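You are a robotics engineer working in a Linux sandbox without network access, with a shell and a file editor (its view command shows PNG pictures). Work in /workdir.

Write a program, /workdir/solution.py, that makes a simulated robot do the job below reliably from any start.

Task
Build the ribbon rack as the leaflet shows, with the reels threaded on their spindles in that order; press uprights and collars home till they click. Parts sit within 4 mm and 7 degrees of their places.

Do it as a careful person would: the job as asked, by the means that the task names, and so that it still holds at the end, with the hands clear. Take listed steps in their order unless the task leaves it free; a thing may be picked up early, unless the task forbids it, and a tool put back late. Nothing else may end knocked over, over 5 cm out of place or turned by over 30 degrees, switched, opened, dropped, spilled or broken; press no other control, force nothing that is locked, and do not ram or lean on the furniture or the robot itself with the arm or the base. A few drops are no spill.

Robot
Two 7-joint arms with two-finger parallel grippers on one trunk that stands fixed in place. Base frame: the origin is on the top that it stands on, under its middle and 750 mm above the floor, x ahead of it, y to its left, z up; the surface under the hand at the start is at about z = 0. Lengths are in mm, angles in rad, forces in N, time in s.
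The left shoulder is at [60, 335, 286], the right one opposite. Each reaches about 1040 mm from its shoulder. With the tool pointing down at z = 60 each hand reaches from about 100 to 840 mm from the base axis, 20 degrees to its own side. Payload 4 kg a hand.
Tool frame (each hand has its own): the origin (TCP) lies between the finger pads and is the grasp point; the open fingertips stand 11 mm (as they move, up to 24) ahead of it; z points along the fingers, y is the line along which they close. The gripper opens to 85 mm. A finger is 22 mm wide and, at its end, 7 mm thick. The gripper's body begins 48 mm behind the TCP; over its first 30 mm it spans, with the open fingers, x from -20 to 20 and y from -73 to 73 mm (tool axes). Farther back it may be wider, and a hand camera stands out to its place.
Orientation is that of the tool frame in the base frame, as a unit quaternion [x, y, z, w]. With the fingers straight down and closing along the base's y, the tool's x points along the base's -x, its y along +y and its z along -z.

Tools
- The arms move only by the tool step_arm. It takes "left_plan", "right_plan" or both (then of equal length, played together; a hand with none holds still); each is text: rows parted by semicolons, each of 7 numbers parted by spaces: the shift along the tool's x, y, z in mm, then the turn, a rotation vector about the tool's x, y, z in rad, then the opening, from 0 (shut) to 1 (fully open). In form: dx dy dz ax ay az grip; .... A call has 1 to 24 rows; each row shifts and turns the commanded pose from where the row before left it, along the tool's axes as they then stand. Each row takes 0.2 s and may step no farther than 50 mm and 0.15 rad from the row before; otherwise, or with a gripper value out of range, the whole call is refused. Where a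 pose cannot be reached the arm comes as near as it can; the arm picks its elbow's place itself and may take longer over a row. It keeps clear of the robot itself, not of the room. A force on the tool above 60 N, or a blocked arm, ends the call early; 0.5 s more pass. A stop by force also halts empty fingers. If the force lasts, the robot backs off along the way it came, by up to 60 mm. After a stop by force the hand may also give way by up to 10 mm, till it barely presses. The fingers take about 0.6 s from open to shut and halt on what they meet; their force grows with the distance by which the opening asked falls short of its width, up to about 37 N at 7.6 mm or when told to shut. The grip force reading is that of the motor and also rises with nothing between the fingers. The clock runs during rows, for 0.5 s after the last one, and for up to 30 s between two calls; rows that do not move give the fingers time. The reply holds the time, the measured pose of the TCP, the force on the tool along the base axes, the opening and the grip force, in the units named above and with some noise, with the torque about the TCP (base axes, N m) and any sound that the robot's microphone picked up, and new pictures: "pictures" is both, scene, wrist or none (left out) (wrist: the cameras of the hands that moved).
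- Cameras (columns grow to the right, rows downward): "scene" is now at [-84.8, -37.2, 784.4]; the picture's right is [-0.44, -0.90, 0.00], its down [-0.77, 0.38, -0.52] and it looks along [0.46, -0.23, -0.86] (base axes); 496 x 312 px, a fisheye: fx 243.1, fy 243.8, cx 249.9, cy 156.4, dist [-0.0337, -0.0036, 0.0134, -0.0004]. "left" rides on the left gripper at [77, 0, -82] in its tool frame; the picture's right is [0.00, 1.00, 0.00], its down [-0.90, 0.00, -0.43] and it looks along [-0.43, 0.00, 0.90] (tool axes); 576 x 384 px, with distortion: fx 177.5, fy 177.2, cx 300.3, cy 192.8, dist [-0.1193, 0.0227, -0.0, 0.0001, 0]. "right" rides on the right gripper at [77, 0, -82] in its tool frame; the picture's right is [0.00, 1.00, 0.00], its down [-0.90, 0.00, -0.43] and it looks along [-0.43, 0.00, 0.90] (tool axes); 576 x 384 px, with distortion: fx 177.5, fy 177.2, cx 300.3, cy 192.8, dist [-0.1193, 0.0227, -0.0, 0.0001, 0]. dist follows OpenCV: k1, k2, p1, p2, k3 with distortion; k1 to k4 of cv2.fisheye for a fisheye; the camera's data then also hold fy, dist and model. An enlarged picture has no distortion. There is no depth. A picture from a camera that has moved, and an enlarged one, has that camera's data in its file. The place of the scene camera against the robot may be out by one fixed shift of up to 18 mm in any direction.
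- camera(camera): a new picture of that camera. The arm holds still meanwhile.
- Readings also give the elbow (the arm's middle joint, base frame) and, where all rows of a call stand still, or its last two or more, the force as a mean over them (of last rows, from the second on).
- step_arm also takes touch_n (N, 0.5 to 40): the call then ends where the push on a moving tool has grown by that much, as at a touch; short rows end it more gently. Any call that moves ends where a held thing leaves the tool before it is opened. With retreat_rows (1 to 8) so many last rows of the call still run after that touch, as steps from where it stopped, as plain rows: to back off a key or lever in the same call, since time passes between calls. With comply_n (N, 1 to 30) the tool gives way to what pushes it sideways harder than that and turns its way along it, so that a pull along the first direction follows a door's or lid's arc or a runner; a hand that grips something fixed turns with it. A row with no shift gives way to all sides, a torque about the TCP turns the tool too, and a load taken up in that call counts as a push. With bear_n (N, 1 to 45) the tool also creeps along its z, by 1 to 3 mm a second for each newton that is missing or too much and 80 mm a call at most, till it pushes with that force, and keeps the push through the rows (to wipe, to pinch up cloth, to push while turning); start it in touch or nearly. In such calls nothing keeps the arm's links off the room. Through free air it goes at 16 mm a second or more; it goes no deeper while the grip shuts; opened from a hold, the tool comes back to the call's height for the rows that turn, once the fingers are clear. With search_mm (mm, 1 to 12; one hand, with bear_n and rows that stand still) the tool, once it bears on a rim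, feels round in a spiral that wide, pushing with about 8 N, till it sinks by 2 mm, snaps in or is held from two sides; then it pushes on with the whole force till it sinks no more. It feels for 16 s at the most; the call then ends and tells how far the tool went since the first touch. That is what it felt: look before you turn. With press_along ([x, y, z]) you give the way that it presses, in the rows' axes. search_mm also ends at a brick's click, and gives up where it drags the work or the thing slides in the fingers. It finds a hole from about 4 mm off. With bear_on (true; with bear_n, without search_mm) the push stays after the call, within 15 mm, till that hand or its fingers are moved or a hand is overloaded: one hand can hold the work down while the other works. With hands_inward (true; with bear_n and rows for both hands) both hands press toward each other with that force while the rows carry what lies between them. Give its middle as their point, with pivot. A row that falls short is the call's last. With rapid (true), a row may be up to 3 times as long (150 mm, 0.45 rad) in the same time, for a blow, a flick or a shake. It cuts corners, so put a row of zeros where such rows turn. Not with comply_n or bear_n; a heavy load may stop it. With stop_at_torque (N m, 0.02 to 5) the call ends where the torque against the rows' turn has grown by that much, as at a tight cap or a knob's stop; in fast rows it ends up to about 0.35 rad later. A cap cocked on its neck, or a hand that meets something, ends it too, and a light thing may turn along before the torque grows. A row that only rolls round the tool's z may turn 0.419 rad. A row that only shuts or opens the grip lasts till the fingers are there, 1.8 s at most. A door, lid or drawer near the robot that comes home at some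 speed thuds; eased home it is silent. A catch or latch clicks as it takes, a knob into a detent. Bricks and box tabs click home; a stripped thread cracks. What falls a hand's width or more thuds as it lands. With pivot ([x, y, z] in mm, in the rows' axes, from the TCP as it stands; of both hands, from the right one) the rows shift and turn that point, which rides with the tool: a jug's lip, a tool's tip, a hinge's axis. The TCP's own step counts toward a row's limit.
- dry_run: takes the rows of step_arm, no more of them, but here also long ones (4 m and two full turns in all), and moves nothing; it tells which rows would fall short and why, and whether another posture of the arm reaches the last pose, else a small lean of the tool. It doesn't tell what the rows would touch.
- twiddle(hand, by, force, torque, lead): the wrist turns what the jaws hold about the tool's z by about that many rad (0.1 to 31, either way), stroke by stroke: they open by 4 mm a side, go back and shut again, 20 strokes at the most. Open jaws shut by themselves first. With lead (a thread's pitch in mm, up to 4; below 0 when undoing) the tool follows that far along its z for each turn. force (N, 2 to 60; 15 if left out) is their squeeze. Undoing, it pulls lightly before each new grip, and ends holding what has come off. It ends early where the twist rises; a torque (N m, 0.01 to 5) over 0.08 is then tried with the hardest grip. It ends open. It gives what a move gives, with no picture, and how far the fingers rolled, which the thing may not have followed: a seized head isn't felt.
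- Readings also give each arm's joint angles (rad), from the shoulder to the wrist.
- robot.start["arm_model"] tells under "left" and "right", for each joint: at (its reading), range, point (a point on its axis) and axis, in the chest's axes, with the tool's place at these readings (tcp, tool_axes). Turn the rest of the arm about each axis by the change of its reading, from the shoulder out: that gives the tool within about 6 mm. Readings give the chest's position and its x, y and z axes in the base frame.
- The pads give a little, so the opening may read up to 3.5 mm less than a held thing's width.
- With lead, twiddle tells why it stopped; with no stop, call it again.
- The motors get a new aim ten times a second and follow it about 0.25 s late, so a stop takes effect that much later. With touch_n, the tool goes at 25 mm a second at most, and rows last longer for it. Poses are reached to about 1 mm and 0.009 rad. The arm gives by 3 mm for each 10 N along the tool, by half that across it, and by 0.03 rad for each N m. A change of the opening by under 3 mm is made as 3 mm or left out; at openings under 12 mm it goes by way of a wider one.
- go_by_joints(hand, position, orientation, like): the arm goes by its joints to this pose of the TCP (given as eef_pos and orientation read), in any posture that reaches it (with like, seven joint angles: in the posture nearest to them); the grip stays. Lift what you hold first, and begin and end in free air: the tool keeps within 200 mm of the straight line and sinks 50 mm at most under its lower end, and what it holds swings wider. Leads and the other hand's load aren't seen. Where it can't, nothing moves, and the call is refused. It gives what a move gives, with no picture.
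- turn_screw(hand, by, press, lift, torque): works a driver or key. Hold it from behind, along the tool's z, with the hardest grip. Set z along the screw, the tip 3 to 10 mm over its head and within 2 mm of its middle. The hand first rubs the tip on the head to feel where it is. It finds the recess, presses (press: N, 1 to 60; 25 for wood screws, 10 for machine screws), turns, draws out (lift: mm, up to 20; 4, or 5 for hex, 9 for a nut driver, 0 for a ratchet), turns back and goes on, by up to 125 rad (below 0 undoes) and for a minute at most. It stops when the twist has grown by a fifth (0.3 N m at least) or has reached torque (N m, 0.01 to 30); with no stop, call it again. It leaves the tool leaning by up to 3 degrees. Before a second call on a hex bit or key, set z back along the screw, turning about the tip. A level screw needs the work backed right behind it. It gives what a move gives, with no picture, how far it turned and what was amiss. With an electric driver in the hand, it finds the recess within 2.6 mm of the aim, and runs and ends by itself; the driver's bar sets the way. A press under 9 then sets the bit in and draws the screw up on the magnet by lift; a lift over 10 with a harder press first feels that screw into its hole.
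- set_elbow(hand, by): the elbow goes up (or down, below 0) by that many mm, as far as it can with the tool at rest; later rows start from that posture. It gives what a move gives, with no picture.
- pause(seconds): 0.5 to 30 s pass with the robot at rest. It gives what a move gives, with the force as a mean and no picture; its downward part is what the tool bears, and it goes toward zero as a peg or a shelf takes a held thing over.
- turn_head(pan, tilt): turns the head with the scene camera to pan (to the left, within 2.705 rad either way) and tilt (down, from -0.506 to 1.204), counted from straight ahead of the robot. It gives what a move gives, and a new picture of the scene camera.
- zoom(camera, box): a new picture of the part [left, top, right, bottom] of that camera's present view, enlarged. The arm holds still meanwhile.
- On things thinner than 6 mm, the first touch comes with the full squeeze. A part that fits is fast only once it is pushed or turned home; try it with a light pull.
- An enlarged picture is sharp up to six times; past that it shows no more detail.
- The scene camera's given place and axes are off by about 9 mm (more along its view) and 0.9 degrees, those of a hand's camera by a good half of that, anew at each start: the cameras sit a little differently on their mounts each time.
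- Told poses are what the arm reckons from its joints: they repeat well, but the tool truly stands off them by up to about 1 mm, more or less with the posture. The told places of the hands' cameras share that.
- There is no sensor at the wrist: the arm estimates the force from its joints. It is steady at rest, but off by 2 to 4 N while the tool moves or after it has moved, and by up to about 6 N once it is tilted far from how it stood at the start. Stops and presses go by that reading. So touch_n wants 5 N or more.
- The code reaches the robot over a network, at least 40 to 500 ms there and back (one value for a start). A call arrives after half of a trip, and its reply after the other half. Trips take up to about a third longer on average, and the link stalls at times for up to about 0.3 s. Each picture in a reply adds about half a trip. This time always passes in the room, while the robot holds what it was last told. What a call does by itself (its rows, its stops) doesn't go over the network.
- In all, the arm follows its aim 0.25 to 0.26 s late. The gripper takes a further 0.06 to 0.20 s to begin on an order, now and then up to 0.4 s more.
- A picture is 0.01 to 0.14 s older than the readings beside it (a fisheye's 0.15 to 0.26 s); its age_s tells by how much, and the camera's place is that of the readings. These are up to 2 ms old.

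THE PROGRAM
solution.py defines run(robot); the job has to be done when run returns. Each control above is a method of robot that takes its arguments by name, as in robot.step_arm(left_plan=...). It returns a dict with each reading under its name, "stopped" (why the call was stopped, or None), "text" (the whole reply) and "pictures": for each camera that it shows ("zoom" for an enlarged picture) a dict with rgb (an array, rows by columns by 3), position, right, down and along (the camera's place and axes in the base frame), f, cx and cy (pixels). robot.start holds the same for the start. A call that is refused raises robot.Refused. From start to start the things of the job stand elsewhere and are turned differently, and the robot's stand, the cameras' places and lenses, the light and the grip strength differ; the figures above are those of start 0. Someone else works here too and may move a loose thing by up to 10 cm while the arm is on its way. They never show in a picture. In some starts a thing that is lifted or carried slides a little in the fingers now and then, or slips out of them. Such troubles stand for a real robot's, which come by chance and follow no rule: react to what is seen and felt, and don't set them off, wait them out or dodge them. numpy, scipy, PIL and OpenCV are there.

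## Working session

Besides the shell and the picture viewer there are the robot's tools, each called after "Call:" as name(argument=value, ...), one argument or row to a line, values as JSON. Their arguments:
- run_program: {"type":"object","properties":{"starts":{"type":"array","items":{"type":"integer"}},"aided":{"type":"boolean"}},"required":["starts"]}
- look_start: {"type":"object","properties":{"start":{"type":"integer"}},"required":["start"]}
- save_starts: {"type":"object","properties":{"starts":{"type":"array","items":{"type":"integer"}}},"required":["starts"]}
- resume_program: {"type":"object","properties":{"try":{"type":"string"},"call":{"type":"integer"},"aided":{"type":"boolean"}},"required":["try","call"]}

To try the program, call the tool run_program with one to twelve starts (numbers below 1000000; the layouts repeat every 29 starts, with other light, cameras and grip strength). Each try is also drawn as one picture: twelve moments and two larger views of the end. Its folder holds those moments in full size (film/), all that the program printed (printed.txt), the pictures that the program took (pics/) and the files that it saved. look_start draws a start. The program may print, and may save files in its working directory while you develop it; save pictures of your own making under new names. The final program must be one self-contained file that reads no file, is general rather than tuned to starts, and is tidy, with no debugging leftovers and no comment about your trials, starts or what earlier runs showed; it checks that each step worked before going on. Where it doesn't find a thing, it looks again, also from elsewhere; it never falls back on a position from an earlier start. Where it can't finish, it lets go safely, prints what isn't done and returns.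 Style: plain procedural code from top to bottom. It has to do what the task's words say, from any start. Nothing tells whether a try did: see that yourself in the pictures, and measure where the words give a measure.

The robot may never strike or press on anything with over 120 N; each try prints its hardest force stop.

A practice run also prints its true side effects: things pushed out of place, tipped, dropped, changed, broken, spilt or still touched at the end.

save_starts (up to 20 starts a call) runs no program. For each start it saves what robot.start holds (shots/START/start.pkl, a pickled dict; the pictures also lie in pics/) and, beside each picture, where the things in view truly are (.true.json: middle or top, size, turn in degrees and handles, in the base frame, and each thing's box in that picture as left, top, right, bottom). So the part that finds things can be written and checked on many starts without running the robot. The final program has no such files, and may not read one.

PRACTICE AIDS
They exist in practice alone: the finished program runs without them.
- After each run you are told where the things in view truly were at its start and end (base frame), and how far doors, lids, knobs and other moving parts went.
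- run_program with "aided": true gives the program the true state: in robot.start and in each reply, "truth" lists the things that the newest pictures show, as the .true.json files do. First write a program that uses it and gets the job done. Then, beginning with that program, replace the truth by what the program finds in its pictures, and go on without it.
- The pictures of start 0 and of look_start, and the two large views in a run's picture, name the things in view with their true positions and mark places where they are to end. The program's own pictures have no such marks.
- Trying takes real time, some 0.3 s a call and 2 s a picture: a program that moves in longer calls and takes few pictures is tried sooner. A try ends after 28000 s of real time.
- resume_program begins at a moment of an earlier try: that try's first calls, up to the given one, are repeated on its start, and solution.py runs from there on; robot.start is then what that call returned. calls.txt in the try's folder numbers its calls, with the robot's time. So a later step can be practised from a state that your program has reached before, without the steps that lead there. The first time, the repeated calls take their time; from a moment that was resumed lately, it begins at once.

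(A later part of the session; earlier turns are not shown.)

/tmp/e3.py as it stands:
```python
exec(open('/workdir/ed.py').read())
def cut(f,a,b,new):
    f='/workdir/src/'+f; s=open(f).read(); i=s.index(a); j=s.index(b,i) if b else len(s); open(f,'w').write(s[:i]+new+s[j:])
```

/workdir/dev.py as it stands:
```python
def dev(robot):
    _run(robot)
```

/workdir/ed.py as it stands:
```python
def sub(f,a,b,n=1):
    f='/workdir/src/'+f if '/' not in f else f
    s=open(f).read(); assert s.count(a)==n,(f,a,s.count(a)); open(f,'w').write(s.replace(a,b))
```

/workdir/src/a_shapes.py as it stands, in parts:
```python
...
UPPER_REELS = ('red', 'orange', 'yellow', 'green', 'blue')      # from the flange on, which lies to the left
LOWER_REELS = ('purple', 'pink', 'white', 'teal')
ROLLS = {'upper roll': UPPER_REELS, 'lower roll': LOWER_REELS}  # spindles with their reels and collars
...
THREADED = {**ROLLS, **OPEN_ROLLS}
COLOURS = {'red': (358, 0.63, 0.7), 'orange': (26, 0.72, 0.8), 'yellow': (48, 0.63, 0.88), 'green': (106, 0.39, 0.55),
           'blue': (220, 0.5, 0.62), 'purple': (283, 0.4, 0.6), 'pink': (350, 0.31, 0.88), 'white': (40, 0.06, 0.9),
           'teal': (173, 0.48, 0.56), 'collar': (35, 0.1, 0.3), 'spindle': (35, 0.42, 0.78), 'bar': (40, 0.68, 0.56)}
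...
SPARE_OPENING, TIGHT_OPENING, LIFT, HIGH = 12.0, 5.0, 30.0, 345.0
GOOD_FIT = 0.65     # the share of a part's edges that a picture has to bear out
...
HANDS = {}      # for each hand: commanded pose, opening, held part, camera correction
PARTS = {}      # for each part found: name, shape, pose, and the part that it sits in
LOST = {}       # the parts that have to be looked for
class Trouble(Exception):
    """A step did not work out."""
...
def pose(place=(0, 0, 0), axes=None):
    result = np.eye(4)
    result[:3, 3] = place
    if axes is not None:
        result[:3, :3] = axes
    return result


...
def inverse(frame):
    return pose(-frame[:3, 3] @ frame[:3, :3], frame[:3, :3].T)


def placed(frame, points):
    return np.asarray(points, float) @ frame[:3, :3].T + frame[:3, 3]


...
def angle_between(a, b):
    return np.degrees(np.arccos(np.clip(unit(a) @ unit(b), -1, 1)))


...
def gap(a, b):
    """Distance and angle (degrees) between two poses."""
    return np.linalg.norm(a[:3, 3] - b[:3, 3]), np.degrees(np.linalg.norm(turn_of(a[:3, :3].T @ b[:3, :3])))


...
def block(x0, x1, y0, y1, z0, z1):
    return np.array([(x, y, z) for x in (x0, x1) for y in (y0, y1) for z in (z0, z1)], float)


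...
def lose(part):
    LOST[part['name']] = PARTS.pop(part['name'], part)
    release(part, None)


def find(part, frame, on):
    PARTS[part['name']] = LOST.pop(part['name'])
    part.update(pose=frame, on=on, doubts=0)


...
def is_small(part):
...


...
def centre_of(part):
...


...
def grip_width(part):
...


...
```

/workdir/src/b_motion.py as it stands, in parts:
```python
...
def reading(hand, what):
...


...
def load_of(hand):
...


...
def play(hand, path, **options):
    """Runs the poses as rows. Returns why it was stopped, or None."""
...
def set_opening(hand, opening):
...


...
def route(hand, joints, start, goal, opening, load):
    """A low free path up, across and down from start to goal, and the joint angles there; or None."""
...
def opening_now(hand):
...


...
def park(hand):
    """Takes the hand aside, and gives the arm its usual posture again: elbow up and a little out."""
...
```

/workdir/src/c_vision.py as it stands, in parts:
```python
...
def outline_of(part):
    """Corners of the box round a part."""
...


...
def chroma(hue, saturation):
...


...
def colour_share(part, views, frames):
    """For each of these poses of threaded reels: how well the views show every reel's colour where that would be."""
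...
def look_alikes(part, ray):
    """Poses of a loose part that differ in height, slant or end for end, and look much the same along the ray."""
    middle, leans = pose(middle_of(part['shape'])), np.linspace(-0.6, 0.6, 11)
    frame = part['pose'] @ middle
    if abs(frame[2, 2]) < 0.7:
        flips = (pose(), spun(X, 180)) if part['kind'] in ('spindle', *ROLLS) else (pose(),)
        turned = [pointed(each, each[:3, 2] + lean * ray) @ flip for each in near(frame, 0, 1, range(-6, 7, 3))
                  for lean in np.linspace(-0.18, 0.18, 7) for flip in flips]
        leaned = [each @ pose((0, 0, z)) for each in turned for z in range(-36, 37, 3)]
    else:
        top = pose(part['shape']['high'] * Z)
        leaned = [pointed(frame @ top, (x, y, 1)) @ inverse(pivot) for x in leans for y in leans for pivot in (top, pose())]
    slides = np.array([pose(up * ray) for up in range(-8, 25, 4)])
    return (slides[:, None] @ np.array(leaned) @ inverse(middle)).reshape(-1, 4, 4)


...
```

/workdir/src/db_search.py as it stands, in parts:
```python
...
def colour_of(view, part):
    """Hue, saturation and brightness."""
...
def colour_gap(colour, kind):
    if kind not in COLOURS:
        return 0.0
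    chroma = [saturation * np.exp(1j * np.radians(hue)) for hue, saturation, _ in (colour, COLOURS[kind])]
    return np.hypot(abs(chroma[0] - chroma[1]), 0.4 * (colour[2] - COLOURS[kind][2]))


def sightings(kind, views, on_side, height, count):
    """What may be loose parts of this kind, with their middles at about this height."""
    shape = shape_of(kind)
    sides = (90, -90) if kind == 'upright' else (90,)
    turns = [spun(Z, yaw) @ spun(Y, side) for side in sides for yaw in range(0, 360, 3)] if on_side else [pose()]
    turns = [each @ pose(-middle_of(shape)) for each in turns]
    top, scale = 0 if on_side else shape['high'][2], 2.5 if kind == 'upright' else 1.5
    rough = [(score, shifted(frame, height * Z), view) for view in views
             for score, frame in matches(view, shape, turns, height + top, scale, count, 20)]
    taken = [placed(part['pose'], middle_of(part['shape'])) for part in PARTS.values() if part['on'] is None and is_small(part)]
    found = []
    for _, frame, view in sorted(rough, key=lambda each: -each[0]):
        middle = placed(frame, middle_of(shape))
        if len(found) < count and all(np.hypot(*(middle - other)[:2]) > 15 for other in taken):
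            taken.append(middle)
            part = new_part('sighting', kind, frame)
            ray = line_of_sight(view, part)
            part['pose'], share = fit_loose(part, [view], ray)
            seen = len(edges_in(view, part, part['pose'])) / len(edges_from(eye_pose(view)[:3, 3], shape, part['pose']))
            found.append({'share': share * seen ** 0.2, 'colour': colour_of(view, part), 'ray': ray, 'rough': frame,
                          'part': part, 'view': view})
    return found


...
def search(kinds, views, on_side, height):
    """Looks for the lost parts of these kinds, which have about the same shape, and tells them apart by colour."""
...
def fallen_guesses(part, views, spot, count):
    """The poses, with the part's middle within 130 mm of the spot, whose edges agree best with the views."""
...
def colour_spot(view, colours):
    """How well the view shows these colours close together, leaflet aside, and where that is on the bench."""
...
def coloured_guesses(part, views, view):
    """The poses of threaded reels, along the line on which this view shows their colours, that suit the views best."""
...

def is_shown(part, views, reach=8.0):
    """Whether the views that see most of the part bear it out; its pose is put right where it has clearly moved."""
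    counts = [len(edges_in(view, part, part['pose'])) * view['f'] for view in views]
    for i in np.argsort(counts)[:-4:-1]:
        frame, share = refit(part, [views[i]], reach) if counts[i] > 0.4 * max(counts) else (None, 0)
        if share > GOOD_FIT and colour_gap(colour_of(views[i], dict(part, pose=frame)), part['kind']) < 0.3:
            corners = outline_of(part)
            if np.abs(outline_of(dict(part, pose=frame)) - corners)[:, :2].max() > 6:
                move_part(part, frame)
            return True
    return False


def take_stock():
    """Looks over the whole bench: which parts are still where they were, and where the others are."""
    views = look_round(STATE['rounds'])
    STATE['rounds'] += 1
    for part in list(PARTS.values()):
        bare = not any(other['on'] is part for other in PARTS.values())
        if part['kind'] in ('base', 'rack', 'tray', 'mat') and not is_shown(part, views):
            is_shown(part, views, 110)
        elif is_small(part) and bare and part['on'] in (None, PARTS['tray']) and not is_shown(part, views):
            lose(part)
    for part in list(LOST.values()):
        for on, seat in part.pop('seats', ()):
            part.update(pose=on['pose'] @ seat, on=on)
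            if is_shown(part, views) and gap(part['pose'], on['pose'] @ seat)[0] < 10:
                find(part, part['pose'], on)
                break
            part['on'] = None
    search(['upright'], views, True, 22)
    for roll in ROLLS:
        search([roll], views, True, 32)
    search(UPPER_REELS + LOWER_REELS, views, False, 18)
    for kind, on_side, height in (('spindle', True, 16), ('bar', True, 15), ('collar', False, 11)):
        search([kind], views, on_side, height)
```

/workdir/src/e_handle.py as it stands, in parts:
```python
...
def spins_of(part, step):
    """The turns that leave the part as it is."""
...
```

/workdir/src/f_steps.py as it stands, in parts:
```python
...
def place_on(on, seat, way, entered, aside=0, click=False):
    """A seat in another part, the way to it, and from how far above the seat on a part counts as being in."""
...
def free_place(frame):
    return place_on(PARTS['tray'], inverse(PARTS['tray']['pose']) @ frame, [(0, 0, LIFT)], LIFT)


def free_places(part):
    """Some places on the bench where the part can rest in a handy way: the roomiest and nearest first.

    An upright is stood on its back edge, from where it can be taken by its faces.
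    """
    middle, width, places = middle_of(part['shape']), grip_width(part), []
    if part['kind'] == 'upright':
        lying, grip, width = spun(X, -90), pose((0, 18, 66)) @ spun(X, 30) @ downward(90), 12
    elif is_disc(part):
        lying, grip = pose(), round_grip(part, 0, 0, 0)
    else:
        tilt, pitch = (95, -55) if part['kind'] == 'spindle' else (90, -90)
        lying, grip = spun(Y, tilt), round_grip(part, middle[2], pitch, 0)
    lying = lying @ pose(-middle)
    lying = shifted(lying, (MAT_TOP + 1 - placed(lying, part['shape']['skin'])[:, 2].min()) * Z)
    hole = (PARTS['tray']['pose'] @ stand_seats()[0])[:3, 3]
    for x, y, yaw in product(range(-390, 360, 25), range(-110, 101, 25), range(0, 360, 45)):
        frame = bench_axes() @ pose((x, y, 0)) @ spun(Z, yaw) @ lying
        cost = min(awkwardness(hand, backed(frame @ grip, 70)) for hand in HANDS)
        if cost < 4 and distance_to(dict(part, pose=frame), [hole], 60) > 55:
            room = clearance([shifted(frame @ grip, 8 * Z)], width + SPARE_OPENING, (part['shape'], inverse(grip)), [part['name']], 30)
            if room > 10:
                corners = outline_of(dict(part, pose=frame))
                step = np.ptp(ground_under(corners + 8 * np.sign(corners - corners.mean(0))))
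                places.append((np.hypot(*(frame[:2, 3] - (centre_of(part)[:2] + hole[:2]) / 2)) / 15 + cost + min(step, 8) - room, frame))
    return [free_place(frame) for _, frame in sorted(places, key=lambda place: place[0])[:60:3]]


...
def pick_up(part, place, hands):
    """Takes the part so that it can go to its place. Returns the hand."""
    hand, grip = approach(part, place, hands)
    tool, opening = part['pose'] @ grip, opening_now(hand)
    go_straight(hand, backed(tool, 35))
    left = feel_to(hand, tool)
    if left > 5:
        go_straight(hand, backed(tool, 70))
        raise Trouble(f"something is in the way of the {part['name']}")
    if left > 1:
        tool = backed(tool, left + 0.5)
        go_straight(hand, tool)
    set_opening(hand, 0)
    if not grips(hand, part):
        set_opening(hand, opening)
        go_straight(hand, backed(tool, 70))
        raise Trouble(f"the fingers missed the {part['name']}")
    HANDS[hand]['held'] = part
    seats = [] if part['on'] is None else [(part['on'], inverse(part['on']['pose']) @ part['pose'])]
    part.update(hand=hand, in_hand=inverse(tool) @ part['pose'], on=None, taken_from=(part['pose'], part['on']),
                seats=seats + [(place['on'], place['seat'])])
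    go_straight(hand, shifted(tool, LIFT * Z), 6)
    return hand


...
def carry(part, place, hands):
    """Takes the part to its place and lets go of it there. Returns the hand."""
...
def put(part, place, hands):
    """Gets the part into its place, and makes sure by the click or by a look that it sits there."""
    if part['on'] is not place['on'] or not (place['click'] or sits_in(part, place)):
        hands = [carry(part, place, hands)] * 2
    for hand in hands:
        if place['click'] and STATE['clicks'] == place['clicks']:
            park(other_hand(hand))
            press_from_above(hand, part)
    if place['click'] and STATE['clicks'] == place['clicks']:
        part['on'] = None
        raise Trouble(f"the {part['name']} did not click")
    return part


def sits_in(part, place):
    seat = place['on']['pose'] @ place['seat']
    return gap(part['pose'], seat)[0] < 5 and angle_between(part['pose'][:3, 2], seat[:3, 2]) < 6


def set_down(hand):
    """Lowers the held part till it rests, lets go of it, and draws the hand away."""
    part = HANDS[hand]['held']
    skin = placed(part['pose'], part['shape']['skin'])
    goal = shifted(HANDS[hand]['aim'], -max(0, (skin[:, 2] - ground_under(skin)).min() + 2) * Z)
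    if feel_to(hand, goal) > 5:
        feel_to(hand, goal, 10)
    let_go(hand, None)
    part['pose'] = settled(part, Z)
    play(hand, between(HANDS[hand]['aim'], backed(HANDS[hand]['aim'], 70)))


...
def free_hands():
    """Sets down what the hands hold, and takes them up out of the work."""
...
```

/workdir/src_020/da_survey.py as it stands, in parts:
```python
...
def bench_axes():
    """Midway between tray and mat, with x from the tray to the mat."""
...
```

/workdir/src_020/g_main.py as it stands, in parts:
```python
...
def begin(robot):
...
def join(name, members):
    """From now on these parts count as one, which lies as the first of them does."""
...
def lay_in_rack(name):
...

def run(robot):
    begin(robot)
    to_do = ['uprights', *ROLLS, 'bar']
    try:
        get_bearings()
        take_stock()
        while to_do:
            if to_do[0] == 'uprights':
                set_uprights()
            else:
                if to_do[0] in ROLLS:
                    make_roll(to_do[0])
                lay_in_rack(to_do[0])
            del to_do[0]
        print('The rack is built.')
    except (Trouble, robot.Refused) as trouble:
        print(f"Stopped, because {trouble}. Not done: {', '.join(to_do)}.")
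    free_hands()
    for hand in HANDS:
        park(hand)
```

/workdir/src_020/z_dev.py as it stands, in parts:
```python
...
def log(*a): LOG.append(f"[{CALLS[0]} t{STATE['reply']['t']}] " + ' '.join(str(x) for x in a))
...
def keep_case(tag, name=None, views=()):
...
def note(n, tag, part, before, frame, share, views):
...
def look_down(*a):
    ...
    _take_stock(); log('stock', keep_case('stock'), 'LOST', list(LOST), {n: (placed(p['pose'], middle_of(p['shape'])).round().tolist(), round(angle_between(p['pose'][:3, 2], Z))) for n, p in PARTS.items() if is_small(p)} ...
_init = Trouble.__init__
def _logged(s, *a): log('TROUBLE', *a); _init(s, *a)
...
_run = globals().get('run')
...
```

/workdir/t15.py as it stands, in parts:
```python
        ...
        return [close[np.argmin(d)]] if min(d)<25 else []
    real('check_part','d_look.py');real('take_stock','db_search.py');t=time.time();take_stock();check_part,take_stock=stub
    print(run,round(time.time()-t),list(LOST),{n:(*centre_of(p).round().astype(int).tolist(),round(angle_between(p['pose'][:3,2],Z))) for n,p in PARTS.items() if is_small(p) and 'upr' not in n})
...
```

View /tmp/m.png

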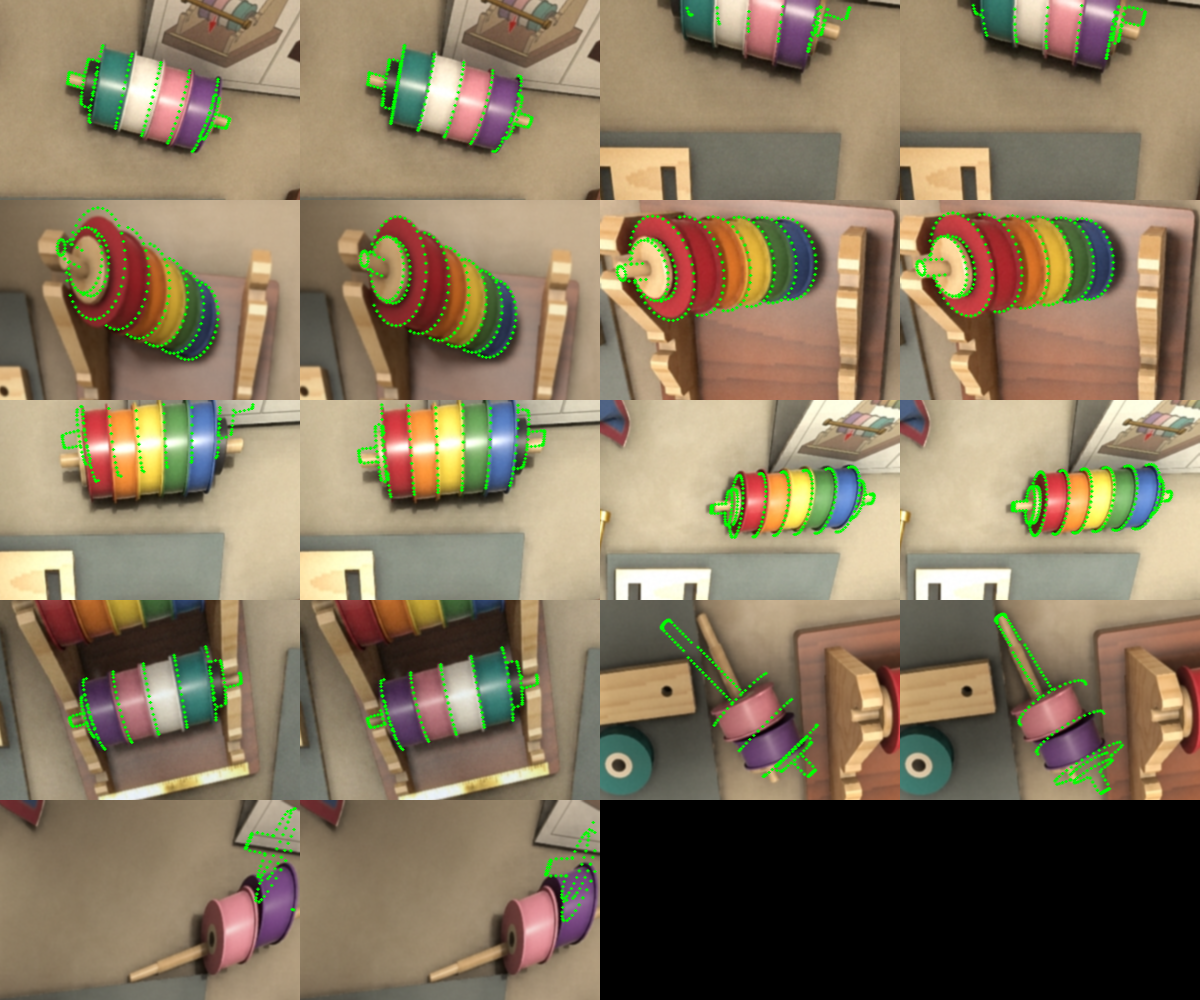

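```bash
cd /workdir; python3 - <<'EOF'
exec(open('/tmp/e3.py').read())
sub('a_shapes.py',"""    LOST[part['name']] = PARTS.pop(part['name'], part)
""","""    LOST[part['name']] = PARTS.pop(part['name'], part)
    part['last_seen'] = centre_of(part)
""")
sub('db_search.py',"def is_shown(",'''def look_about(spot, size):
    """Three close pictures, from different sides, of what lies this far round the spot."""
    spot = pose(spot * (1, 1, 0), bench_axes()[:3, :3])
    region = placed(spot, block(-size, size, -size, size, 10, 70))
    return [view for x, y in ((-85, 30), (0, -50), (85, 30)) for view in look_down(spot @ pose((x, y, 0)), [region], 225)]


def search_by_colours(part, views):
    """Looks for lost threaded reels wherever the views show their colours."""
    reels = THREADED[part['kind']]
    rough = coloured_guesses(part, views, max(views, key=lambda view: colour_spot(view, reels)[0]))[0]
    views = look_about(centre_of(dict(part, pose=rough)), 75) if colour_share(part, views, rough[None]) > 0.35 else []
    if views:
        guesses = coloured_guesses(part, views, max(views, key=lambda view: colour_spot(view, reels)[0]))
        frame, share = fit_fallen(part, views, [rough] + guesses)
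        if share > GOOD_FIT and colour_share(part, views, frame[None]) > 0.4:
            find(part, frame, None)


def search_below(part):
    """Looks for a part round the spot where it left the fingers, as it may lean on something there."""
    views = look_about(part['last_seen'], 110)
    if len(views) > 1:
        frame, share = fit_fallen(part, views, fallen_guesses(part, views, part['last_seen'], 12))
        if share > GOOD_FIT:
            find(part, frame, None)


def is_shown(''')
cut('db_search.py',"        if share > GOOD_FIT and colour_gap(colour_of(views[i]","            corners = outline_of(part)",'''        if share > GOOD_FIT and has_its_colours(views[i], dict(part, pose=frame)):
''')
sub('db_search.py',"def sightings(",'''def has_its_colours(view, part):
    if part['kind'] in THREADED:
        return colour_share(part, [view], part['pose'][None]) > 0.3 or part['pose'][2, 2] > 0.95
    return colour_gap(colour_of(view, part), part['kind']) < 0.3


def sightings(''')
sub('db_search.py',"""    chroma = [saturation * np.exp(1j * np.radians(hue)) for hue, saturation, _ in (colour, COLOURS[kind])]
    return np.hypot(abs(chroma[0] - chroma[1]), 0.4 * (colour[2] - COLOURS[kind][2]))
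""","""    return np.hypot(abs(chroma(*colour[:2]) - chroma(*COLOURS[kind][:2])), 0.4 * (colour[2] - COLOURS[kind][2]))
""")
cut('db_search.py',"        elif is_small(part) and bare",None,'''        elif is_small(part) and bare and part['on'] in (None, PARTS['tray'], PARTS.get('rack')) and not is_shown(part, views):
            lose(part)
    for part in list(LOST.values()):
        for on, seat in part.get('seats', ()):
            trial = dict(part, pose=on['pose'] @ seat, on=on)
            if on['name'] in PARTS and is_shown(trial, views) and gap(trial['pose'], on['pose'] @ seat)[0] < 10:
                find(part, trial['pose'], on)
                break
    for part in [part for part in LOST.values() if part['kind'] in THREADED]:
        search_by_colours(part, views)
    search(['upright'], views, True, 22)
    search(UPPER_REELS + LOWER_REELS, views, False, 18)
    for kind, on_side, height in (('spindle', True, 16), ('bar', True, 15), ('collar', False, 11)):
        search([kind], views, on_side, height)
    for part in [part for part in LOST.values() if part['kind'] in ('upright', 'spindle', 'bar') and 'taken_from' in part]:
        search_below(part)
''')
sub('c_vision.py',"if part['kind'] in ('spindle', *ROLLS) else","if part['kind'] == 'spindle' else")
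cut('f_steps.py',"def sits_in(part, place):","def set_down(",'''def sits_in(part, place):
    seat = place['on']['pose'] @ place['seat']
    askew = min(angle_between((part['pose'] @ spin)[:3, 2], seat[:3, 2]) for spin in spins_of(part, 360))
    return gap(part['pose'], seat)[0] < 5 and askew < 6


''')
sub('f_steps.py',"""    if part['on'] is not place['on'] or not (place['click'] or sits_in(part, place)):
        hands = [carry(part, place, hands)] * 2
""","""    if not (part['on'] is place['on'] if place['click'] else sits_in(part, place)):
        hands = [carry(part, place, hands)] * 2
    part['on'] = place['on']
""")
cut('g_main.py',"def run(robot):",None,'''def check_rack():
    """Looks the rack over, and lays back in whatever has come out of its notches."""
    take_stock()
    for name in (*ROLLS, 'bar'):
        lay_in_rack(name)


def run(robot):
    begin(robot)
    steps = [('finding the parts', get_bearings), ('taking stock', take_stock), ('setting the uprights', set_uprights)]
    for name in ROLLS:
        steps += [(f'threading the {name}', make_roll, name), (f'laying in the {name}', lay_in_rack, name)]
    steps += [('laying in the bar', lay_in_rack, 'bar'), ('the last look', check_rack)]
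    try:
        while steps:
            steps[0][1](*steps[0][2:])
            del steps[0]
        print('The rack is built.')
    except (Trouble, robot.Refused) as trouble:
        print(f"Stopped, because {trouble}. Not done: {', '.join(step[0] for step in steps)}.")
    try:
        free_hands()
        for hand in HANDS:
            park(hand)
    except (Trouble, robot.Refused) as trouble:
        print(f'The hands are not parked: {trouble}.')
''')
sub('z_dev.py',"_init = Trouble.__init__","""_fit_fallen = fit_fallen
def fit_fallen(part, views, guesses):
    n = keep_case('fallen', part['name'], views); CASES[n].update(kind=part['kind'], spot=part.get('last_seen')); r = _fit_fallen(part, views, guesses)
    for v in views: note(n, 'fallen', part, r[0], *r, [v])
    return r
DROPS = {}
_travel = travel
def travel(hand, goal):
    part = HANDS[hand]['held']
    if part is not None and DROPS.get(part['name']) is not None:
        f = DROPS.pop(part['name']); found = route(hand, reading(hand, 'joint angles'), HANDS[hand]['aim'], goal, opening_now(hand), load_of(hand))
        play(hand, found[0][:max(1, round(f * len(found[0])))]); log('TEST DROP', part['name'], f, centre_of(part)); print('test drop', part['name'], centre_of(part).round())
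        set_opening(hand, grip_width(part) + 14); set_opening(hand, 0)
    return _travel(hand, goal)
_init = Trouble.__init__""")
open('devdrop.py','w').write('''def dev(robot):
    rng = np.random.default_rng(int(abs(robot.start['left_eef_pos'][0]) * 10) + SEED)
    for name, p in CHANCE.items():
        f = rng.choice([rng.uniform(0.1, 0.4), rng.uniform(0.1, 1.0)])
        if rng.uniform() < p: DROPS[name] = f
    _run(robot)
SEED = 0
CHANCE = {'upright 1': 0.0, 'upright 2': 0.0, 'upper roll': 1.0, 'lower roll': 1.0, 'bar': 1.0}
''')
EOF
cat mk.py; (timeout 560 python3 t15.py 020_start5 020_start0 020_start9 | cut -c1-900) & (timeout 560 python3 t15.py 020_start2 020_start10 020_start14| cut -c1-900); wait
```

```text
import sys,glob
# mk.py devfile | final
fs=sorted(glob.glob('src/[a-z]*_*.py'))
if sys.argv[1]=='final': s='\n\n'.join(open(f).read() for f in fs[:-1])
else: s='\n\n'.join(open(f).read() for f in fs)+'\n'+open(sys.argv[1]).read()
open('solution.py','w').write(s); compile(s,'s','exec'); print(len(s.splitlines()),'lines',[f[4:] for f in fs])
020_start5 34 [] {'spindle 2': (477, -215, 84, 0), 'purple': (449, 104, 21, 0), 'pink': (581, 309, 21, 0), 'teal': (539, 210, 21, 0), 'blue': (625, 209, 19, 0), 'red': (443, 200, 19, 0), 'orange': (706, 212, 10, 0), 'green': (454, 314, 18, 0), 'white': (674, -111, 13, 0), 'yellow': (538, 124, 19, 0), 'spindle 1': (547, -267, 19, 95), 'bar': (690, -319, 8, 90), 'collar 1': (569, -213, 14, 0), 'collar 2': (610, -415, 14, 0)}
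020_start5 OK 589 s upright 1:r15 upright 2:r0 spindle 2:r55 red:l27 orange:l27 yellow:l27 green:l27 blue:l27 collar 1:r0 upper roll:r72 spindle 1:r63 purple:l27 pink:l27 white:l27 teal:l27 collar 2:r0 lower roll:l48(14s) bar:r90(3s)
020_start0 23 [] {'spindle 2': (479, -216, 83, 0), 'bar': (650, -311, 24, 90), 'orange': (625, 296, 18, 0), 'green': (453, 296, 17, 0), 'red': (453, 210, 18, 0), 'purple': (421, 124, 20, 0), 'teal': (539, 210, 20, 0), 'blue': (657, 217, 18, 0), 'yellow': (540, 125, 17, 0), 'pink': (539, 296, 21, 0), 'white': (663, 17, 13, 0), 'spindle 1': (561, -292, 18, 95), 'collar 1': (608, -401, 13, 0), 'collar 2': (550, -213, 13, 0)}
020_start0 OK 595 s upright 1:r15 upright 2:r0 spindle 2:r55 spindle 1:r55 spindle 1:r55 red:l27 orange:l27 yellow:l27 green:l27 blue:l27 collar 1:r0 upper roll:r72 spindle 1:r55 purple:l27 pink:l27 white:l27 teal:l27 collar 2:r0 lower roll:l72(7s) bar:r90(5s)
020_start9 35 ['spindle 1'] {'spindle 2': (484, -266, 83, 0), 'orange': (627, 248, 17, 0), 'blue': (711, 152, 10, 0), 'pink': (526, 184, 20, 0), 'green': (454, 247, 17, 0), 'purple': (389, 72, 17, 9), 'red': (454, 161, 17, 0), 'yellow': (540, 75, 17, 0), 'teal': (608, 161, 20, 0), 'white': (688, -58, 13, 0), 'bar': (654, -449, 12, 92), 'collar 1': (606, -407, 13, 0), 'collar 2': (574, -272, 12, 0)}
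Looking again: the spindle 1 is not to be seen.
020_start9 FAIL 314 s upright 1:r15 upright 2:r0 spindle 2:r55 red:l27 orange:l27 yellow:l27 green:l27 blue:l27 collar 1:r0 upper roll:r72
020_start2 22 [] {'spindle 1': (483, -279, 84, 0), 'spindle 2': (482, -215, 83, 3), 'green': (404, 306, 15, 13), 'yellow': (566, 129, 17, 0), 'teal': (540, 209, 20, 0), 'purple': (373, 127, 13, 0), 'pink': (540, 295, 20, 0), 'orange': (626, 295, 17, 0), 'red': (418, 222, 17, 0), 'blue': (631, 227, 18, 0), 'white': (667, 68, 18, 11), 'bar': (638, -388, 14, 88), 'collar 1': (573, -217, 13, 0), 'collar 2': (573, -282, 13, 0)}
020_start2 OK 583 s upright 1:r0 upright 2:r0 spindle 2:l55 spindle 2:l55 red:l27 orange:l27 yellow:l27 green:l27 blue:l27 collar 1:r0 upper roll:r72 spindle 2:r63 purple:l27 pink:l27 white:l27 teal:l27 collar 2:r0 lower roll:l60(10s) bar:r90 !!IK left [530.21 -29.78 325.14] !!IK left [530.21 -29.78 345.  ]
020_start10 34 [] {'spindle 1': (479, -276, 83, 0), 'green': (453, 296, 17, 0), 'purple': (372, 271, 13, 0), 'teal': (471, 214, 20, 0), 'orange': (699, 290, 10, 0), 'red': (618, 292, 17, 0), 'pink': (539, 296, 20, 0), 'blue': (625, 210, 17, 0), 'yellow': (476, 121, 18, 0), 'white': (703, -74, 13, 0), 'spindle 2': (499, -213, 30, 90), 'bar': (644, -395, 13, 88), 'collar 1': (570, -215, 13, 0), 'collar 2': (697, -372, 5, 0)}
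020_start10 OK 585 s upright 1:r0 upright 2:r0 spindle 2:r72 spindle 2:r72 red:l27 orange:l27 yellow:l27 green:l27 blue:l27 collar 1:r0 upper roll:r72 spindle 2:r55 purple:l27 pink:l27 white:l27 teal:l27 collar 2:r0 lower roll:l48(16s) bar:r90 !!IK left [582.61 -27.83 305.26] !!IK left [582.61 -27.83 325.13] !!IK left [582.61 -27.83 345.  ]
020_start14 35 [] {'spindle 2': (480, -211, 83, 4), 'orange': (626, 297, 17, 0), 'red': (384, 205, 10, 0), 'green': (453, 296, 17, 0), 'teal': (540, 210, 20, 0), 'pink': (539, 296, 20, 0), 'blue': (626, 211, 17, 0), 'yellow': (527, 139, 17, 0), 'purple': (454, 124, 20, 0), 'white': (678, -28, 13, 0), 'spindle 1': (426, -463, 20, 86), 'bar': (651, -383, 13, 93), 'collar 1': (534, -221, 12, 0), 'collar 2': (714, -370, 5, 0)}
020_start14 OK 582 s upright 1:r15 upright 2:r0 spindle 2:r55 red:l27 orange:l27 yellow:l27 green:l27 blue:l27 collar 1:r0 upper roll:r72 spindle 1:r55 purple:l27 pink:l27 white:l27 teal:l27 collar 2:r0 lower roll:l60(8s) bar:r90 !!IK left [533.34  -6.83 345.  ]
```

```bash
cd /workdir; python3 - <<'EOF'
exec(open('/tmp/e3.py').read())
sub('f_steps.py',"    return place_on(PARTS['tray'], inverse(PARTS['tray']['pose']) @ frame, [(0, 0, LIFT)], LIFT)",
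 "    return dict(place_on(PARTS['tray'], inverse(PARTS['tray']['pose']) @ frame, [(0, 0, LIFT)], LIFT), free=True)")
sub('f_steps.py',"""    part.update(hand=hand, in_hand=inverse(tool) @ part['pose'], on=None, taken_from=(part['pose'], part['on']),
                seats=seats + [(place['on'], place['seat'])])
""","""    seats += [] if 'free' in place else [(place['on'], place['seat'])]
    part.update(hand=hand, in_hand=inverse(tool) @ part['pose'], on=None, taken_from=(part['pose'], part['on']), seats=seats)
""")
sub('db_search.py',"""            if on['name'] in PARTS and is_shown(trial, views) and gap(trial['pose'], on['pose'] @ seat)[0] < 10:
""","""            vacant = on['name'] in PARTS and all(gap(trial['pose'], other['pose'])[0] > 8 for other in PARTS.values())
            if vacant and is_shown(trial, views) and gap(trial['pose'], on['pose'] @ seat)[0] < 10:
""")
EOF
python3 mk.py devdrop.py
```

```text
2139 lines ['a_shapes.py', 'b_motion.py', 'c_vision.py', 'd_look.py', 'da_survey.py', 'db_search.py', 'e_handle.py', 'f_steps.py', 'g_main.py', 'z_dev.py']
```

Call:
run_program(
  starts=[0,1,3,4,8,10],
  aided=true,
)

```text
start 0: the program ran to its end; ended at 1473 s after 708 calls; force stops 0; side effects: none; picture: runs/021_start0/film.png
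truly, at the start (base frame, mm): ribbon rack base middle [455.0, -42.0, 12.0], turned 103.0 degrees; reel spindle middle [561.0, -292.0, 19.0], turned 32.0 degrees; narrow ribbon reel middle [454.0, 210.0, 18.0], turned 90.0 degrees; narrow ribbon reel middle [626.0, 296.0, 18.0], turned 90.0 degrees; narrow ribbon reel middle [540.0, 124.0, 18.0], turned 90.0 degrees; narrow ribbon reel middle [454.0, 296.0, 18.0], turned 90.0 degrees; narrow ribbon reel middle [658.0, 217.0, 18.0], turned 83.0 degrees; reel spindle middle [480.0, -215.0, 84.0], turned 90.0 degrees; wide ribbon reel middle [422.0, 124.0, 21.0], turned 167.0 degrees; wide ribbon reel middle [540.0, 296.0, 21.0], turned 90.0 degrees; wide ribbon reel middle [664.0, 16.0, 13.0], turned 145.0 degrees; wide ribbon reel middle [540.0, 210.0, 21.0], turned 90.0 degrees; guide bar middle [650.0, -310.0, 24.0], turned 90.0 degrees; rack upright middle [483.0, -405.0, 69.0], turned 90.0 degrees; rack upright middle [483.0, -345.0, 69.0], turned 90.0 degrees; spindle collar middle [608.0, -401.0, 13.0], turned -90.0 degrees
truly, at the end (base frame, mm): ribbon rack base middle [452.0, -41.0, 12.0], turned 103.0 degrees; reel spindle middle [464.0, -37.0, 69.0], turned -167.0 degrees; narrow ribbon reel middle [411.0, -94.0, 118.0], turned 13.0 degrees; narrow ribbon reel middle [407.0, -74.0, 118.0], turned 13.0 degrees; narrow ribbon reel middle [402.0, -55.0, 118.0], turned 13.0 degrees; narrow ribbon reel middle [397.0, -35.0, 118.0], turned 13.0 degrees; narrow ribbon reel middle [393.0, -16.0, 118.0], turned 13.0 degrees; reel spindle middle [402.0, -53.0, 119.0], turned 13.0 degrees; wide ribbon reel middle [473.0, -77.0, 68.0], turned 13.0 degrees; wide ribbon reel middle [467.0, -52.0, 68.0], turned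 13.0 degrees; wide ribbon reel middle [461.0, -27.0, 68.0], turned 13.0 degrees; wide ribbon reel middle [455.0, -2.0, 68.0], turned 13.0 degrees; guide bar middle [509.0, -28.0, 50.0], turned 104.0 degrees; rack upright middle [467.0, -105.0, 72.0], turned 103.0 degrees; rack upright middle [436.0, 23.0, 72.0], turned 103.0 degrees; spindle collar middle [389.0, -1.0, 119.0], turned -167.0 degrees
Looking again: the blue slipped out.
test drop upper roll [ 469. -242.  211.]
Looking again: the upper roll slipped out.
test drop lower roll [ 482. -215.  176.]
Looking again: the lower roll slipped out.
test drop bar [ 638. -285.   88.]
Looking again: the bar slipped out.
Looking again: the bar does not sit right.
The rack is built.
cpu 145

start 1: the program ran to its end; ended at 1101 s after 605 calls; force stops 0; side effects: none; picture: runs/021_start1/film.png
truly, at the start (base frame, mm): ribbon rack base middle [478.0, -55.0, 12.0], turned 81.0 degrees; reel spindle middle [601.0, -211.0, 18.0], turned -49.0 degrees; narrow ribbon reel middle [465.0, 199.0, 18.0], turned 106.0 degrees; narrow ribbon reel middle [642.0, 308.0, 18.0], turned -160.0 degrees; narrow ribbon reel middle [540.0, 124.0, 18.0], turned 90.0 degrees; narrow ribbon reel middle [449.0, 305.0, 18.0], turned -20.0 degrees; narrow ribbon reel middle [681.0, 207.0, 15.0], turned 7.0 degrees; reel spindle middle [480.0, -215.0, 84.0], turned 90.0 degrees; wide ribbon reel middle [402.0, 110.0, 18.0], turned -49.0 degrees; wide ribbon reel middle [540.0, 296.0, 21.0], turned 90.0 degrees; wide ribbon reel middle [678.0, 27.0, 13.0], turned 55.0 degrees; wide ribbon reel middle [540.0, 210.0, 21.0], turned 90.0 degrees; guide bar middle [596.0, -323.0, 16.0], turned -79.0 degrees; rack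 upright middle [483.0, -405.0, 69.0], turned 90.0 degrees; rack upright middle [483.0, -345.0, 69.0], turned 90.0 degrees; spindle collar middle [714.0, -328.0, 5.0], turned 168.0 degrees
truly, at the end (base frame, mm): ribbon rack base middle [478.0, -55.0, 12.0], turned 81.0 degrees; reel spindle middle [489.0, -57.0, 69.0], turned 171.0 degrees; narrow ribbon reel middle [420.0, -88.0, 118.0], turned 171.0 degrees; narrow ribbon reel middle [423.0, -68.0, 118.0], turned 171.0 degrees; narrow ribbon reel middle [427.0, -47.0, 118.0], turned -9.0 degrees; narrow ribbon reel middle [430.0, -27.0, 118.0], turned -9.0 degrees; narrow ribbon reel middle [433.0, -8.0, 118.0], turned -9.0 degrees; reel spindle middle [427.0, -45.0, 119.0], turned -9.0 degrees; wide ribbon reel middle [483.0, -97.0, 68.0], turned -9.0 degrees; wide ribbon reel middle [486.0, -72.0, 68.0], turned 171.0 degrees; wide ribbon reel middle [490.0, -47.0, 68.0], turned 171.0 degrees; wide ribbon reel middle [494.0, -22.0, 68.0], turned 171.0 degrees; guide bar middle [535.0, -63.0, 50.0], turned -99.0 degrees; rack upright middle [467.0, -120.0, 72.0], turned 81.0 degrees; rack upright middle [488.0, 11.0, 72.0], turned 81.0 degrees; spindle collar middle [435.0, 8.0, 119.0], turned 171.0 degrees
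test drop upper roll [ 480. -277.  193.]
Looking again: the upper roll slipped out.
test drop lower roll [ 479. -261.  139.]
Looking again: the lower roll slipped out.
test drop bar [ 591. -300.   88.]
Looking again: the bar slipped out.
The rack is built.
cpu 113

start 3: the program ran to its end; ended at 1278 s after 709 calls; force stops 0; side effects: none; picture: runs/021_start3/film.png
truly, at the start (base frame, mm): ribbon rack base middle [583.0, -65.0, 12.0], turned 176.0 degrees; reel spindle middle [471.0, -283.0, 84.0], turned 95.0 degrees; narrow ribbon reel middle [454.0, 210.0, 18.0], turned 90.0 degrees; narrow ribbon reel middle [705.0, 287.0, 10.0], turned 17.0 degrees; narrow ribbon reel middle [540.0, 124.0, 18.0], turned 90.0 degrees; narrow ribbon reel middle [454.0, 296.0, 18.0], turned 90.0 degrees; narrow ribbon reel middle [626.0, 210.0, 18.0], turned 90.0 degrees; reel spindle middle [466.0, -223.0, 84.0], turned 95.0 degrees; wide ribbon reel middle [345.0, 203.0, 13.0], turned 132.0 degrees; wide ribbon reel middle [540.0, 296.0, 21.0], turned 90.0 degrees; wide ribbon reel middle [628.0, 80.0, 19.0], turned -40.0 degrees; wide ribbon reel middle [540.0, 210.0, 21.0], turned 90.0 degrees; guide bar middle [686.0, -295.0, 12.0], turned -65.0 degrees; rack upright middle [485.0, -412.0, 69.0], turned 95.0 degrees; rack upright middle [480.0, -352.0, 69.0], turned 95.0 degrees; spindle collar middle [688.0, -347.0, 10.0], turned -71.0 degrees
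truly, at the end (base frame, mm): ribbon rack base middle [585.0, -67.0, 12.0], turned 175.0 degrees; reel spindle middle [581.0, -118.0, 119.0], turned -95.0 degrees; narrow ribbon reel middle [625.0, -123.0, 118.0], turned -95.0 degrees; narrow ribbon reel middle [605.0, -121.0, 118.0], turned -96.0 degrees; narrow ribbon reel middle [585.0, -119.0, 118.0], turned -96.0 degrees; narrow ribbon reel middle [565.0, -117.0, 118.0], turned -96.0 degrees; narrow ribbon reel middle [545.0, -115.0, 118.0], turned -95.0 degrees; reel spindle middle [586.0, -56.0, 69.0], turned -95.0 degrees; wide ribbon reel middle [626.0, -60.0, 68.0], turned -95.0 degrees; wide ribbon reel middle [601.0, -57.0, 68.0], turned -96.0 degrees; wide ribbon reel middle [575.0, -55.0, 68.0], turned 85.0 degrees; wide ribbon reel middle [550.0, -52.0, 68.0], turned -95.0 degrees; guide bar middle [592.0, -9.0, 50.0], turned 174.0 degrees; rack upright middle [650.0, -73.0, 72.0], turned 175.0 degrees; rack upright middle [519.0, -61.0, 72.0], turned 175.0 degrees; spindle collar middle [528.0, -113.0, 119.0], turned 85.0 degrees
Looking again: the upright 1 did not click.
Looking again: there is no way to carry the red.
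test drop upper roll [ 568. -137.  184.]
Looking again: the upper roll slipped out.
test drop lower roll [ 553. -111.  200.]
Looking again: the lower roll slipped out.
test drop bar [ 678. -272.  186.]
Looking again: the bar slipped out.
The rack is built.
cpu 116

start 4: the program ran to its end; ended at 1457 s after 736 calls; force stops 0; side effects: none; picture: runs/021_start4/film.png
truly, at the start (base frame, mm): ribbon rack base middle [507.0, -52.0, 12.0], turned 81.0 degrees; reel spindle middle [407.0, -461.0, 11.0], turned 80.0 degrees; narrow ribbon reel middle [454.0, 210.0, 18.0], turned 90.0 degrees; narrow ribbon reel middle [648.0, 315.0, 18.0], turned -64.0 degrees; narrow ribbon reel middle [552.0, 171.0, 18.0], turned -77.0 degrees; narrow ribbon reel middle [454.0, 296.0, 18.0], turned 90.0 degrees; narrow ribbon reel middle [664.0, 187.0, 18.0], turned 11.0 degrees; reel spindle middle [480.0, -215.0, 84.0], turned 90.0 degrees; wide ribbon reel middle [394.0, 126.0, 17.0], turned -16.0 degrees; wide ribbon reel middle [540.0, 296.0, 21.0], turned 90.0 degrees; wide ribbon reel middle [668.0, 25.0, 13.0], turned -136.0 degrees; wide ribbon reel middle [381.0, 267.0, 13.0], turned 2.0 degrees; guide bar middle [606.0, -334.0, 19.0], turned 110.0 degrees; rack upright middle [483.0, -405.0, 69.0], turned 90.0 degrees; rack upright middle [483.0, -345.0, 69.0], turned 90.0 degrees; spindle collar middle [570.0, -280.0, 13.0], turned 90.0 degrees
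truly, at the end (base frame, mm): ribbon rack base middle [508.0, -52.0, 12.0], turned 81.0 degrees; reel spindle middle [519.0, -53.0, 69.0], turned -9.0 degrees; narrow ribbon reel middle [451.0, -86.0, 118.0], turned 171.0 degrees; narrow ribbon reel middle [454.0, -66.0, 118.0], turned -9.0 degrees; narrow ribbon reel middle [457.0, -45.0, 118.0], turned -9.0 degrees; narrow ribbon reel middle [460.0, -26.0, 118.0], turned 171.0 degrees; narrow ribbon reel middle [463.0, -6.0, 118.0], turned -9.0 degrees; reel spindle middle [457.0, -44.0, 119.0], turned 171.0 degrees; wide ribbon reel middle [513.0, -94.0, 68.0], turned -9.0 degrees; wide ribbon reel middle [516.0, -69.0, 68.0], turned -9.0 degrees; wide ribbon reel middle [521.0, -43.0, 68.0], turned 171.0 degrees; wide ribbon reel middle [525.0, -18.0, 68.0], turned -9.0 degrees; guide bar middle [566.0, -63.0, 50.0], turned -99.0 degrees; rack upright middle [498.0, -117.0, 72.0], turned 81.0 degrees; rack upright middle [517.0, 13.0, 72.0], turned 81.0 degrees; spindle collar middle [527.0, 0.0, 69.0], turned -9.0 degrees
test drop upper roll [ 479. -258.  213.]
Looking again: the upper roll slipped out.
test drop lower roll [ 487. -264.  166.]
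Looking again: the lower roll slipped out.
test drop bar [ 583. -116.   89.]
Looking again: the bar slipped out.
Looking again: the bar is not where it was.
Looking again: something is in the way of the bar.
The rack is built.
cpu 225

start 8: the program ran to its end; ended at 1607 s after 741 calls; force stops 0; side effects: none; picture: runs/021_start8/film.png
truly, at the start (base frame, mm): ribbon rack base middle [536.0, -64.0, 12.0], turned -169.0 degrees; reel spindle middle [594.0, -390.0, 14.0], turned -160.0 degrees; narrow ribbon reel middle [396.0, 197.0, 15.0], turned -90.0 degrees; narrow ribbon reel middle [626.0, 296.0, 18.0], turned 90.0 degrees; narrow ribbon reel middle [540.0, 124.0, 18.0], turned 90.0 degrees; narrow ribbon reel middle [454.0, 296.0, 18.0], turned 90.0 degrees; narrow ribbon reel middle [688.0, 199.0, 14.0], turned 106.0 degrees; reel spindle middle [480.0, -215.0, 84.0], turned 90.0 degrees; wide ribbon reel middle [398.0, 91.0, 17.0], turned -75.0 degrees; wide ribbon reel middle [540.0, 296.0, 21.0], turned 90.0 degrees; wide ribbon reel middle [705.0, -96.0, 13.0], turned 12.0 degrees; wide ribbon reel middle [547.0, 199.0, 21.0], turned -74.0 degrees; guide bar middle [442.0, -457.0, 8.0], turned 167.0 degrees; rack upright middle [483.0, -405.0, 69.0], turned 90.0 degrees; rack upright middle [483.0, -345.0, 69.0], turned 90.0 degrees; spindle collar middle [692.0, -398.0, 9.0], turned 72.0 degrees
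truly, at the end (base frame, mm): ribbon rack base middle [540.0, -64.0, 12.0], turned -169.0 degrees; reel spindle middle [538.0, -53.0, 69.0], turned 101.0 degrees; narrow ribbon reel middle [592.0, -106.0, 118.0], turned -79.0 degrees; narrow ribbon reel middle [572.0, -110.0, 118.0], turned 101.0 degrees; narrow ribbon reel middle [552.0, -114.0, 118.0], turned 101.0 degrees; narrow ribbon reel middle [533.0, -118.0, 118.0], turned 101.0 degrees; narrow ribbon reel middle [512.0, -122.0, 118.0], turned 101.0 degrees; reel spindle middle [549.0, -115.0, 119.0], turned 101.0 degrees; wide ribbon reel middle [578.0, -45.0, 68.0], turned -79.0 degrees; wide ribbon reel middle [553.0, -50.0, 68.0], turned -79.0 degrees; wide ribbon reel middle [528.0, -55.0, 68.0], turned -79.0 degrees; wide ribbon reel middle [503.0, -60.0, 68.0], turned -79.0 degrees; guide bar middle [531.0, -6.0, 50.0], turned 11.0 degrees; rack upright middle [605.0, -52.0, 72.0], turned -169.0 degrees; rack upright middle [475.0, -77.0, 72.0], turned -169.0 degrees; spindle collar middle [485.0, -63.0, 69.0], turned 101.0 degrees
Looking again: the spindle 2 is not where it was.
Looking again: the fingers missed the collar 1.
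test drop upper roll [ 480. -275.  187.]
Looking again: the upper roll slipped out.
Looking again: the spindle 1 is not where it was.
test drop lower roll [ 489. -232.  201.]
Looking again: the lower roll slipped out.
test drop bar [ 442. -457.  150.]
Looking again: the bar slipped out.
The rack is built.
cpu 128

start 10: the program ran to its end; ended at 1819 s after 801 calls; force stops 0; side effects: none; picture: runs/021_start10/film.png
truly, at the start (base frame, mm): ribbon rack base middle [532.0, -56.0, 12.0], turned 86.0 degrees; reel spindle middle [480.0, -275.0, 84.0], turned 90.0 degrees; narrow ribbon reel middle [619.0, 292.0, 18.0], turned 114.0 degrees; narrow ribbon reel middle [700.0, 290.0, 10.0], turned -101.0 degrees; narrow ribbon reel middle [477.0, 121.0, 18.0], turned 90.0 degrees; narrow ribbon reel middle [454.0, 296.0, 18.0], turned 90.0 degrees; narrow ribbon reel middle [626.0, 210.0, 18.0], turned 90.0 degrees; reel spindle middle [500.0, -213.0, 30.0], turned 70.0 degrees; wide ribbon reel middle [373.0, 271.0, 13.0], turned -113.0 degrees; wide ribbon reel middle [540.0, 296.0, 21.0], turned 90.0 degrees; wide ribbon reel middle [704.0, -74.0, 13.0], turned 56.0 degrees; wide ribbon reel middle [472.0, 214.0, 21.0], turned 19.0 degrees; guide bar middle [644.0, -395.0, 13.0], turned -66.0 degrees; rack upright middle [483.0, -405.0, 69.0], turned 90.0 degrees; rack upright middle [483.0, -345.0, 69.0], turned 90.0 degrees; spindle collar middle [697.0, -372.0, 5.0], turned 174.0 degrees
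truly, at the end (base frame, mm): ribbon rack base middle [525.0, -58.0, 12.0], turned 86.0 degrees; reel spindle middle [475.0, -54.0, 119.0], turned -4.0 degrees; narrow ribbon reel middle [471.0, -96.0, 118.0], turned -5.0 degrees; narrow ribbon reel middle [473.0, -76.0, 118.0], turned 176.0 degrees; narrow ribbon reel middle [475.0, -56.0, 118.0], turned -4.0 degrees; narrow ribbon reel middle [476.0, -36.0, 118.0], turned -4.0 degrees; narrow ribbon reel middle [478.0, -15.0, 118.0], turned -4.0 degrees; reel spindle middle [537.0, -59.0, 69.0], turned -4.0 degrees; wide ribbon reel middle [534.0, -100.0, 68.0], turned -4.0 degrees; wide ribbon reel middle [535.0, -75.0, 68.0], turned 176.0 degrees; wide ribbon reel middle [538.0, -49.0, 68.0], turned 176.0 degrees; wide ribbon reel middle [539.0, -24.0, 68.0], turned 176.0 degrees; guide bar middle [583.0, -63.0, 50.0], turned -94.0 degrees; rack upright middle [520.0, -124.0, 72.0], turned 86.0 degrees; rack upright middle [530.0, 7.0, 72.0], turned 86.0 degrees; spindle collar middle [479.0, -1.0, 119.0], turned -4.0 degrees
Looking again: the collar 1 slipped out.
test drop upper roll [ 480. -276.  192.]
Looking again: the upper roll slipped out.
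test drop lower roll [ 485. -268.  188.]
Looking again: the lower roll slipped out.
Looking again: the fingers missed the bar.
test drop bar [ 634. -373.   89.]
Looking again: the bar slipped out.
Looking again: the fingers missed the bar.
Looking again: the bar does not sit right.
Looking again: the bar is not where it was.
Looking again: the bar is not where it was.
Stopped, because the bar is not where it was. Not done: laying in the bar, the last look.
cpu 211
```

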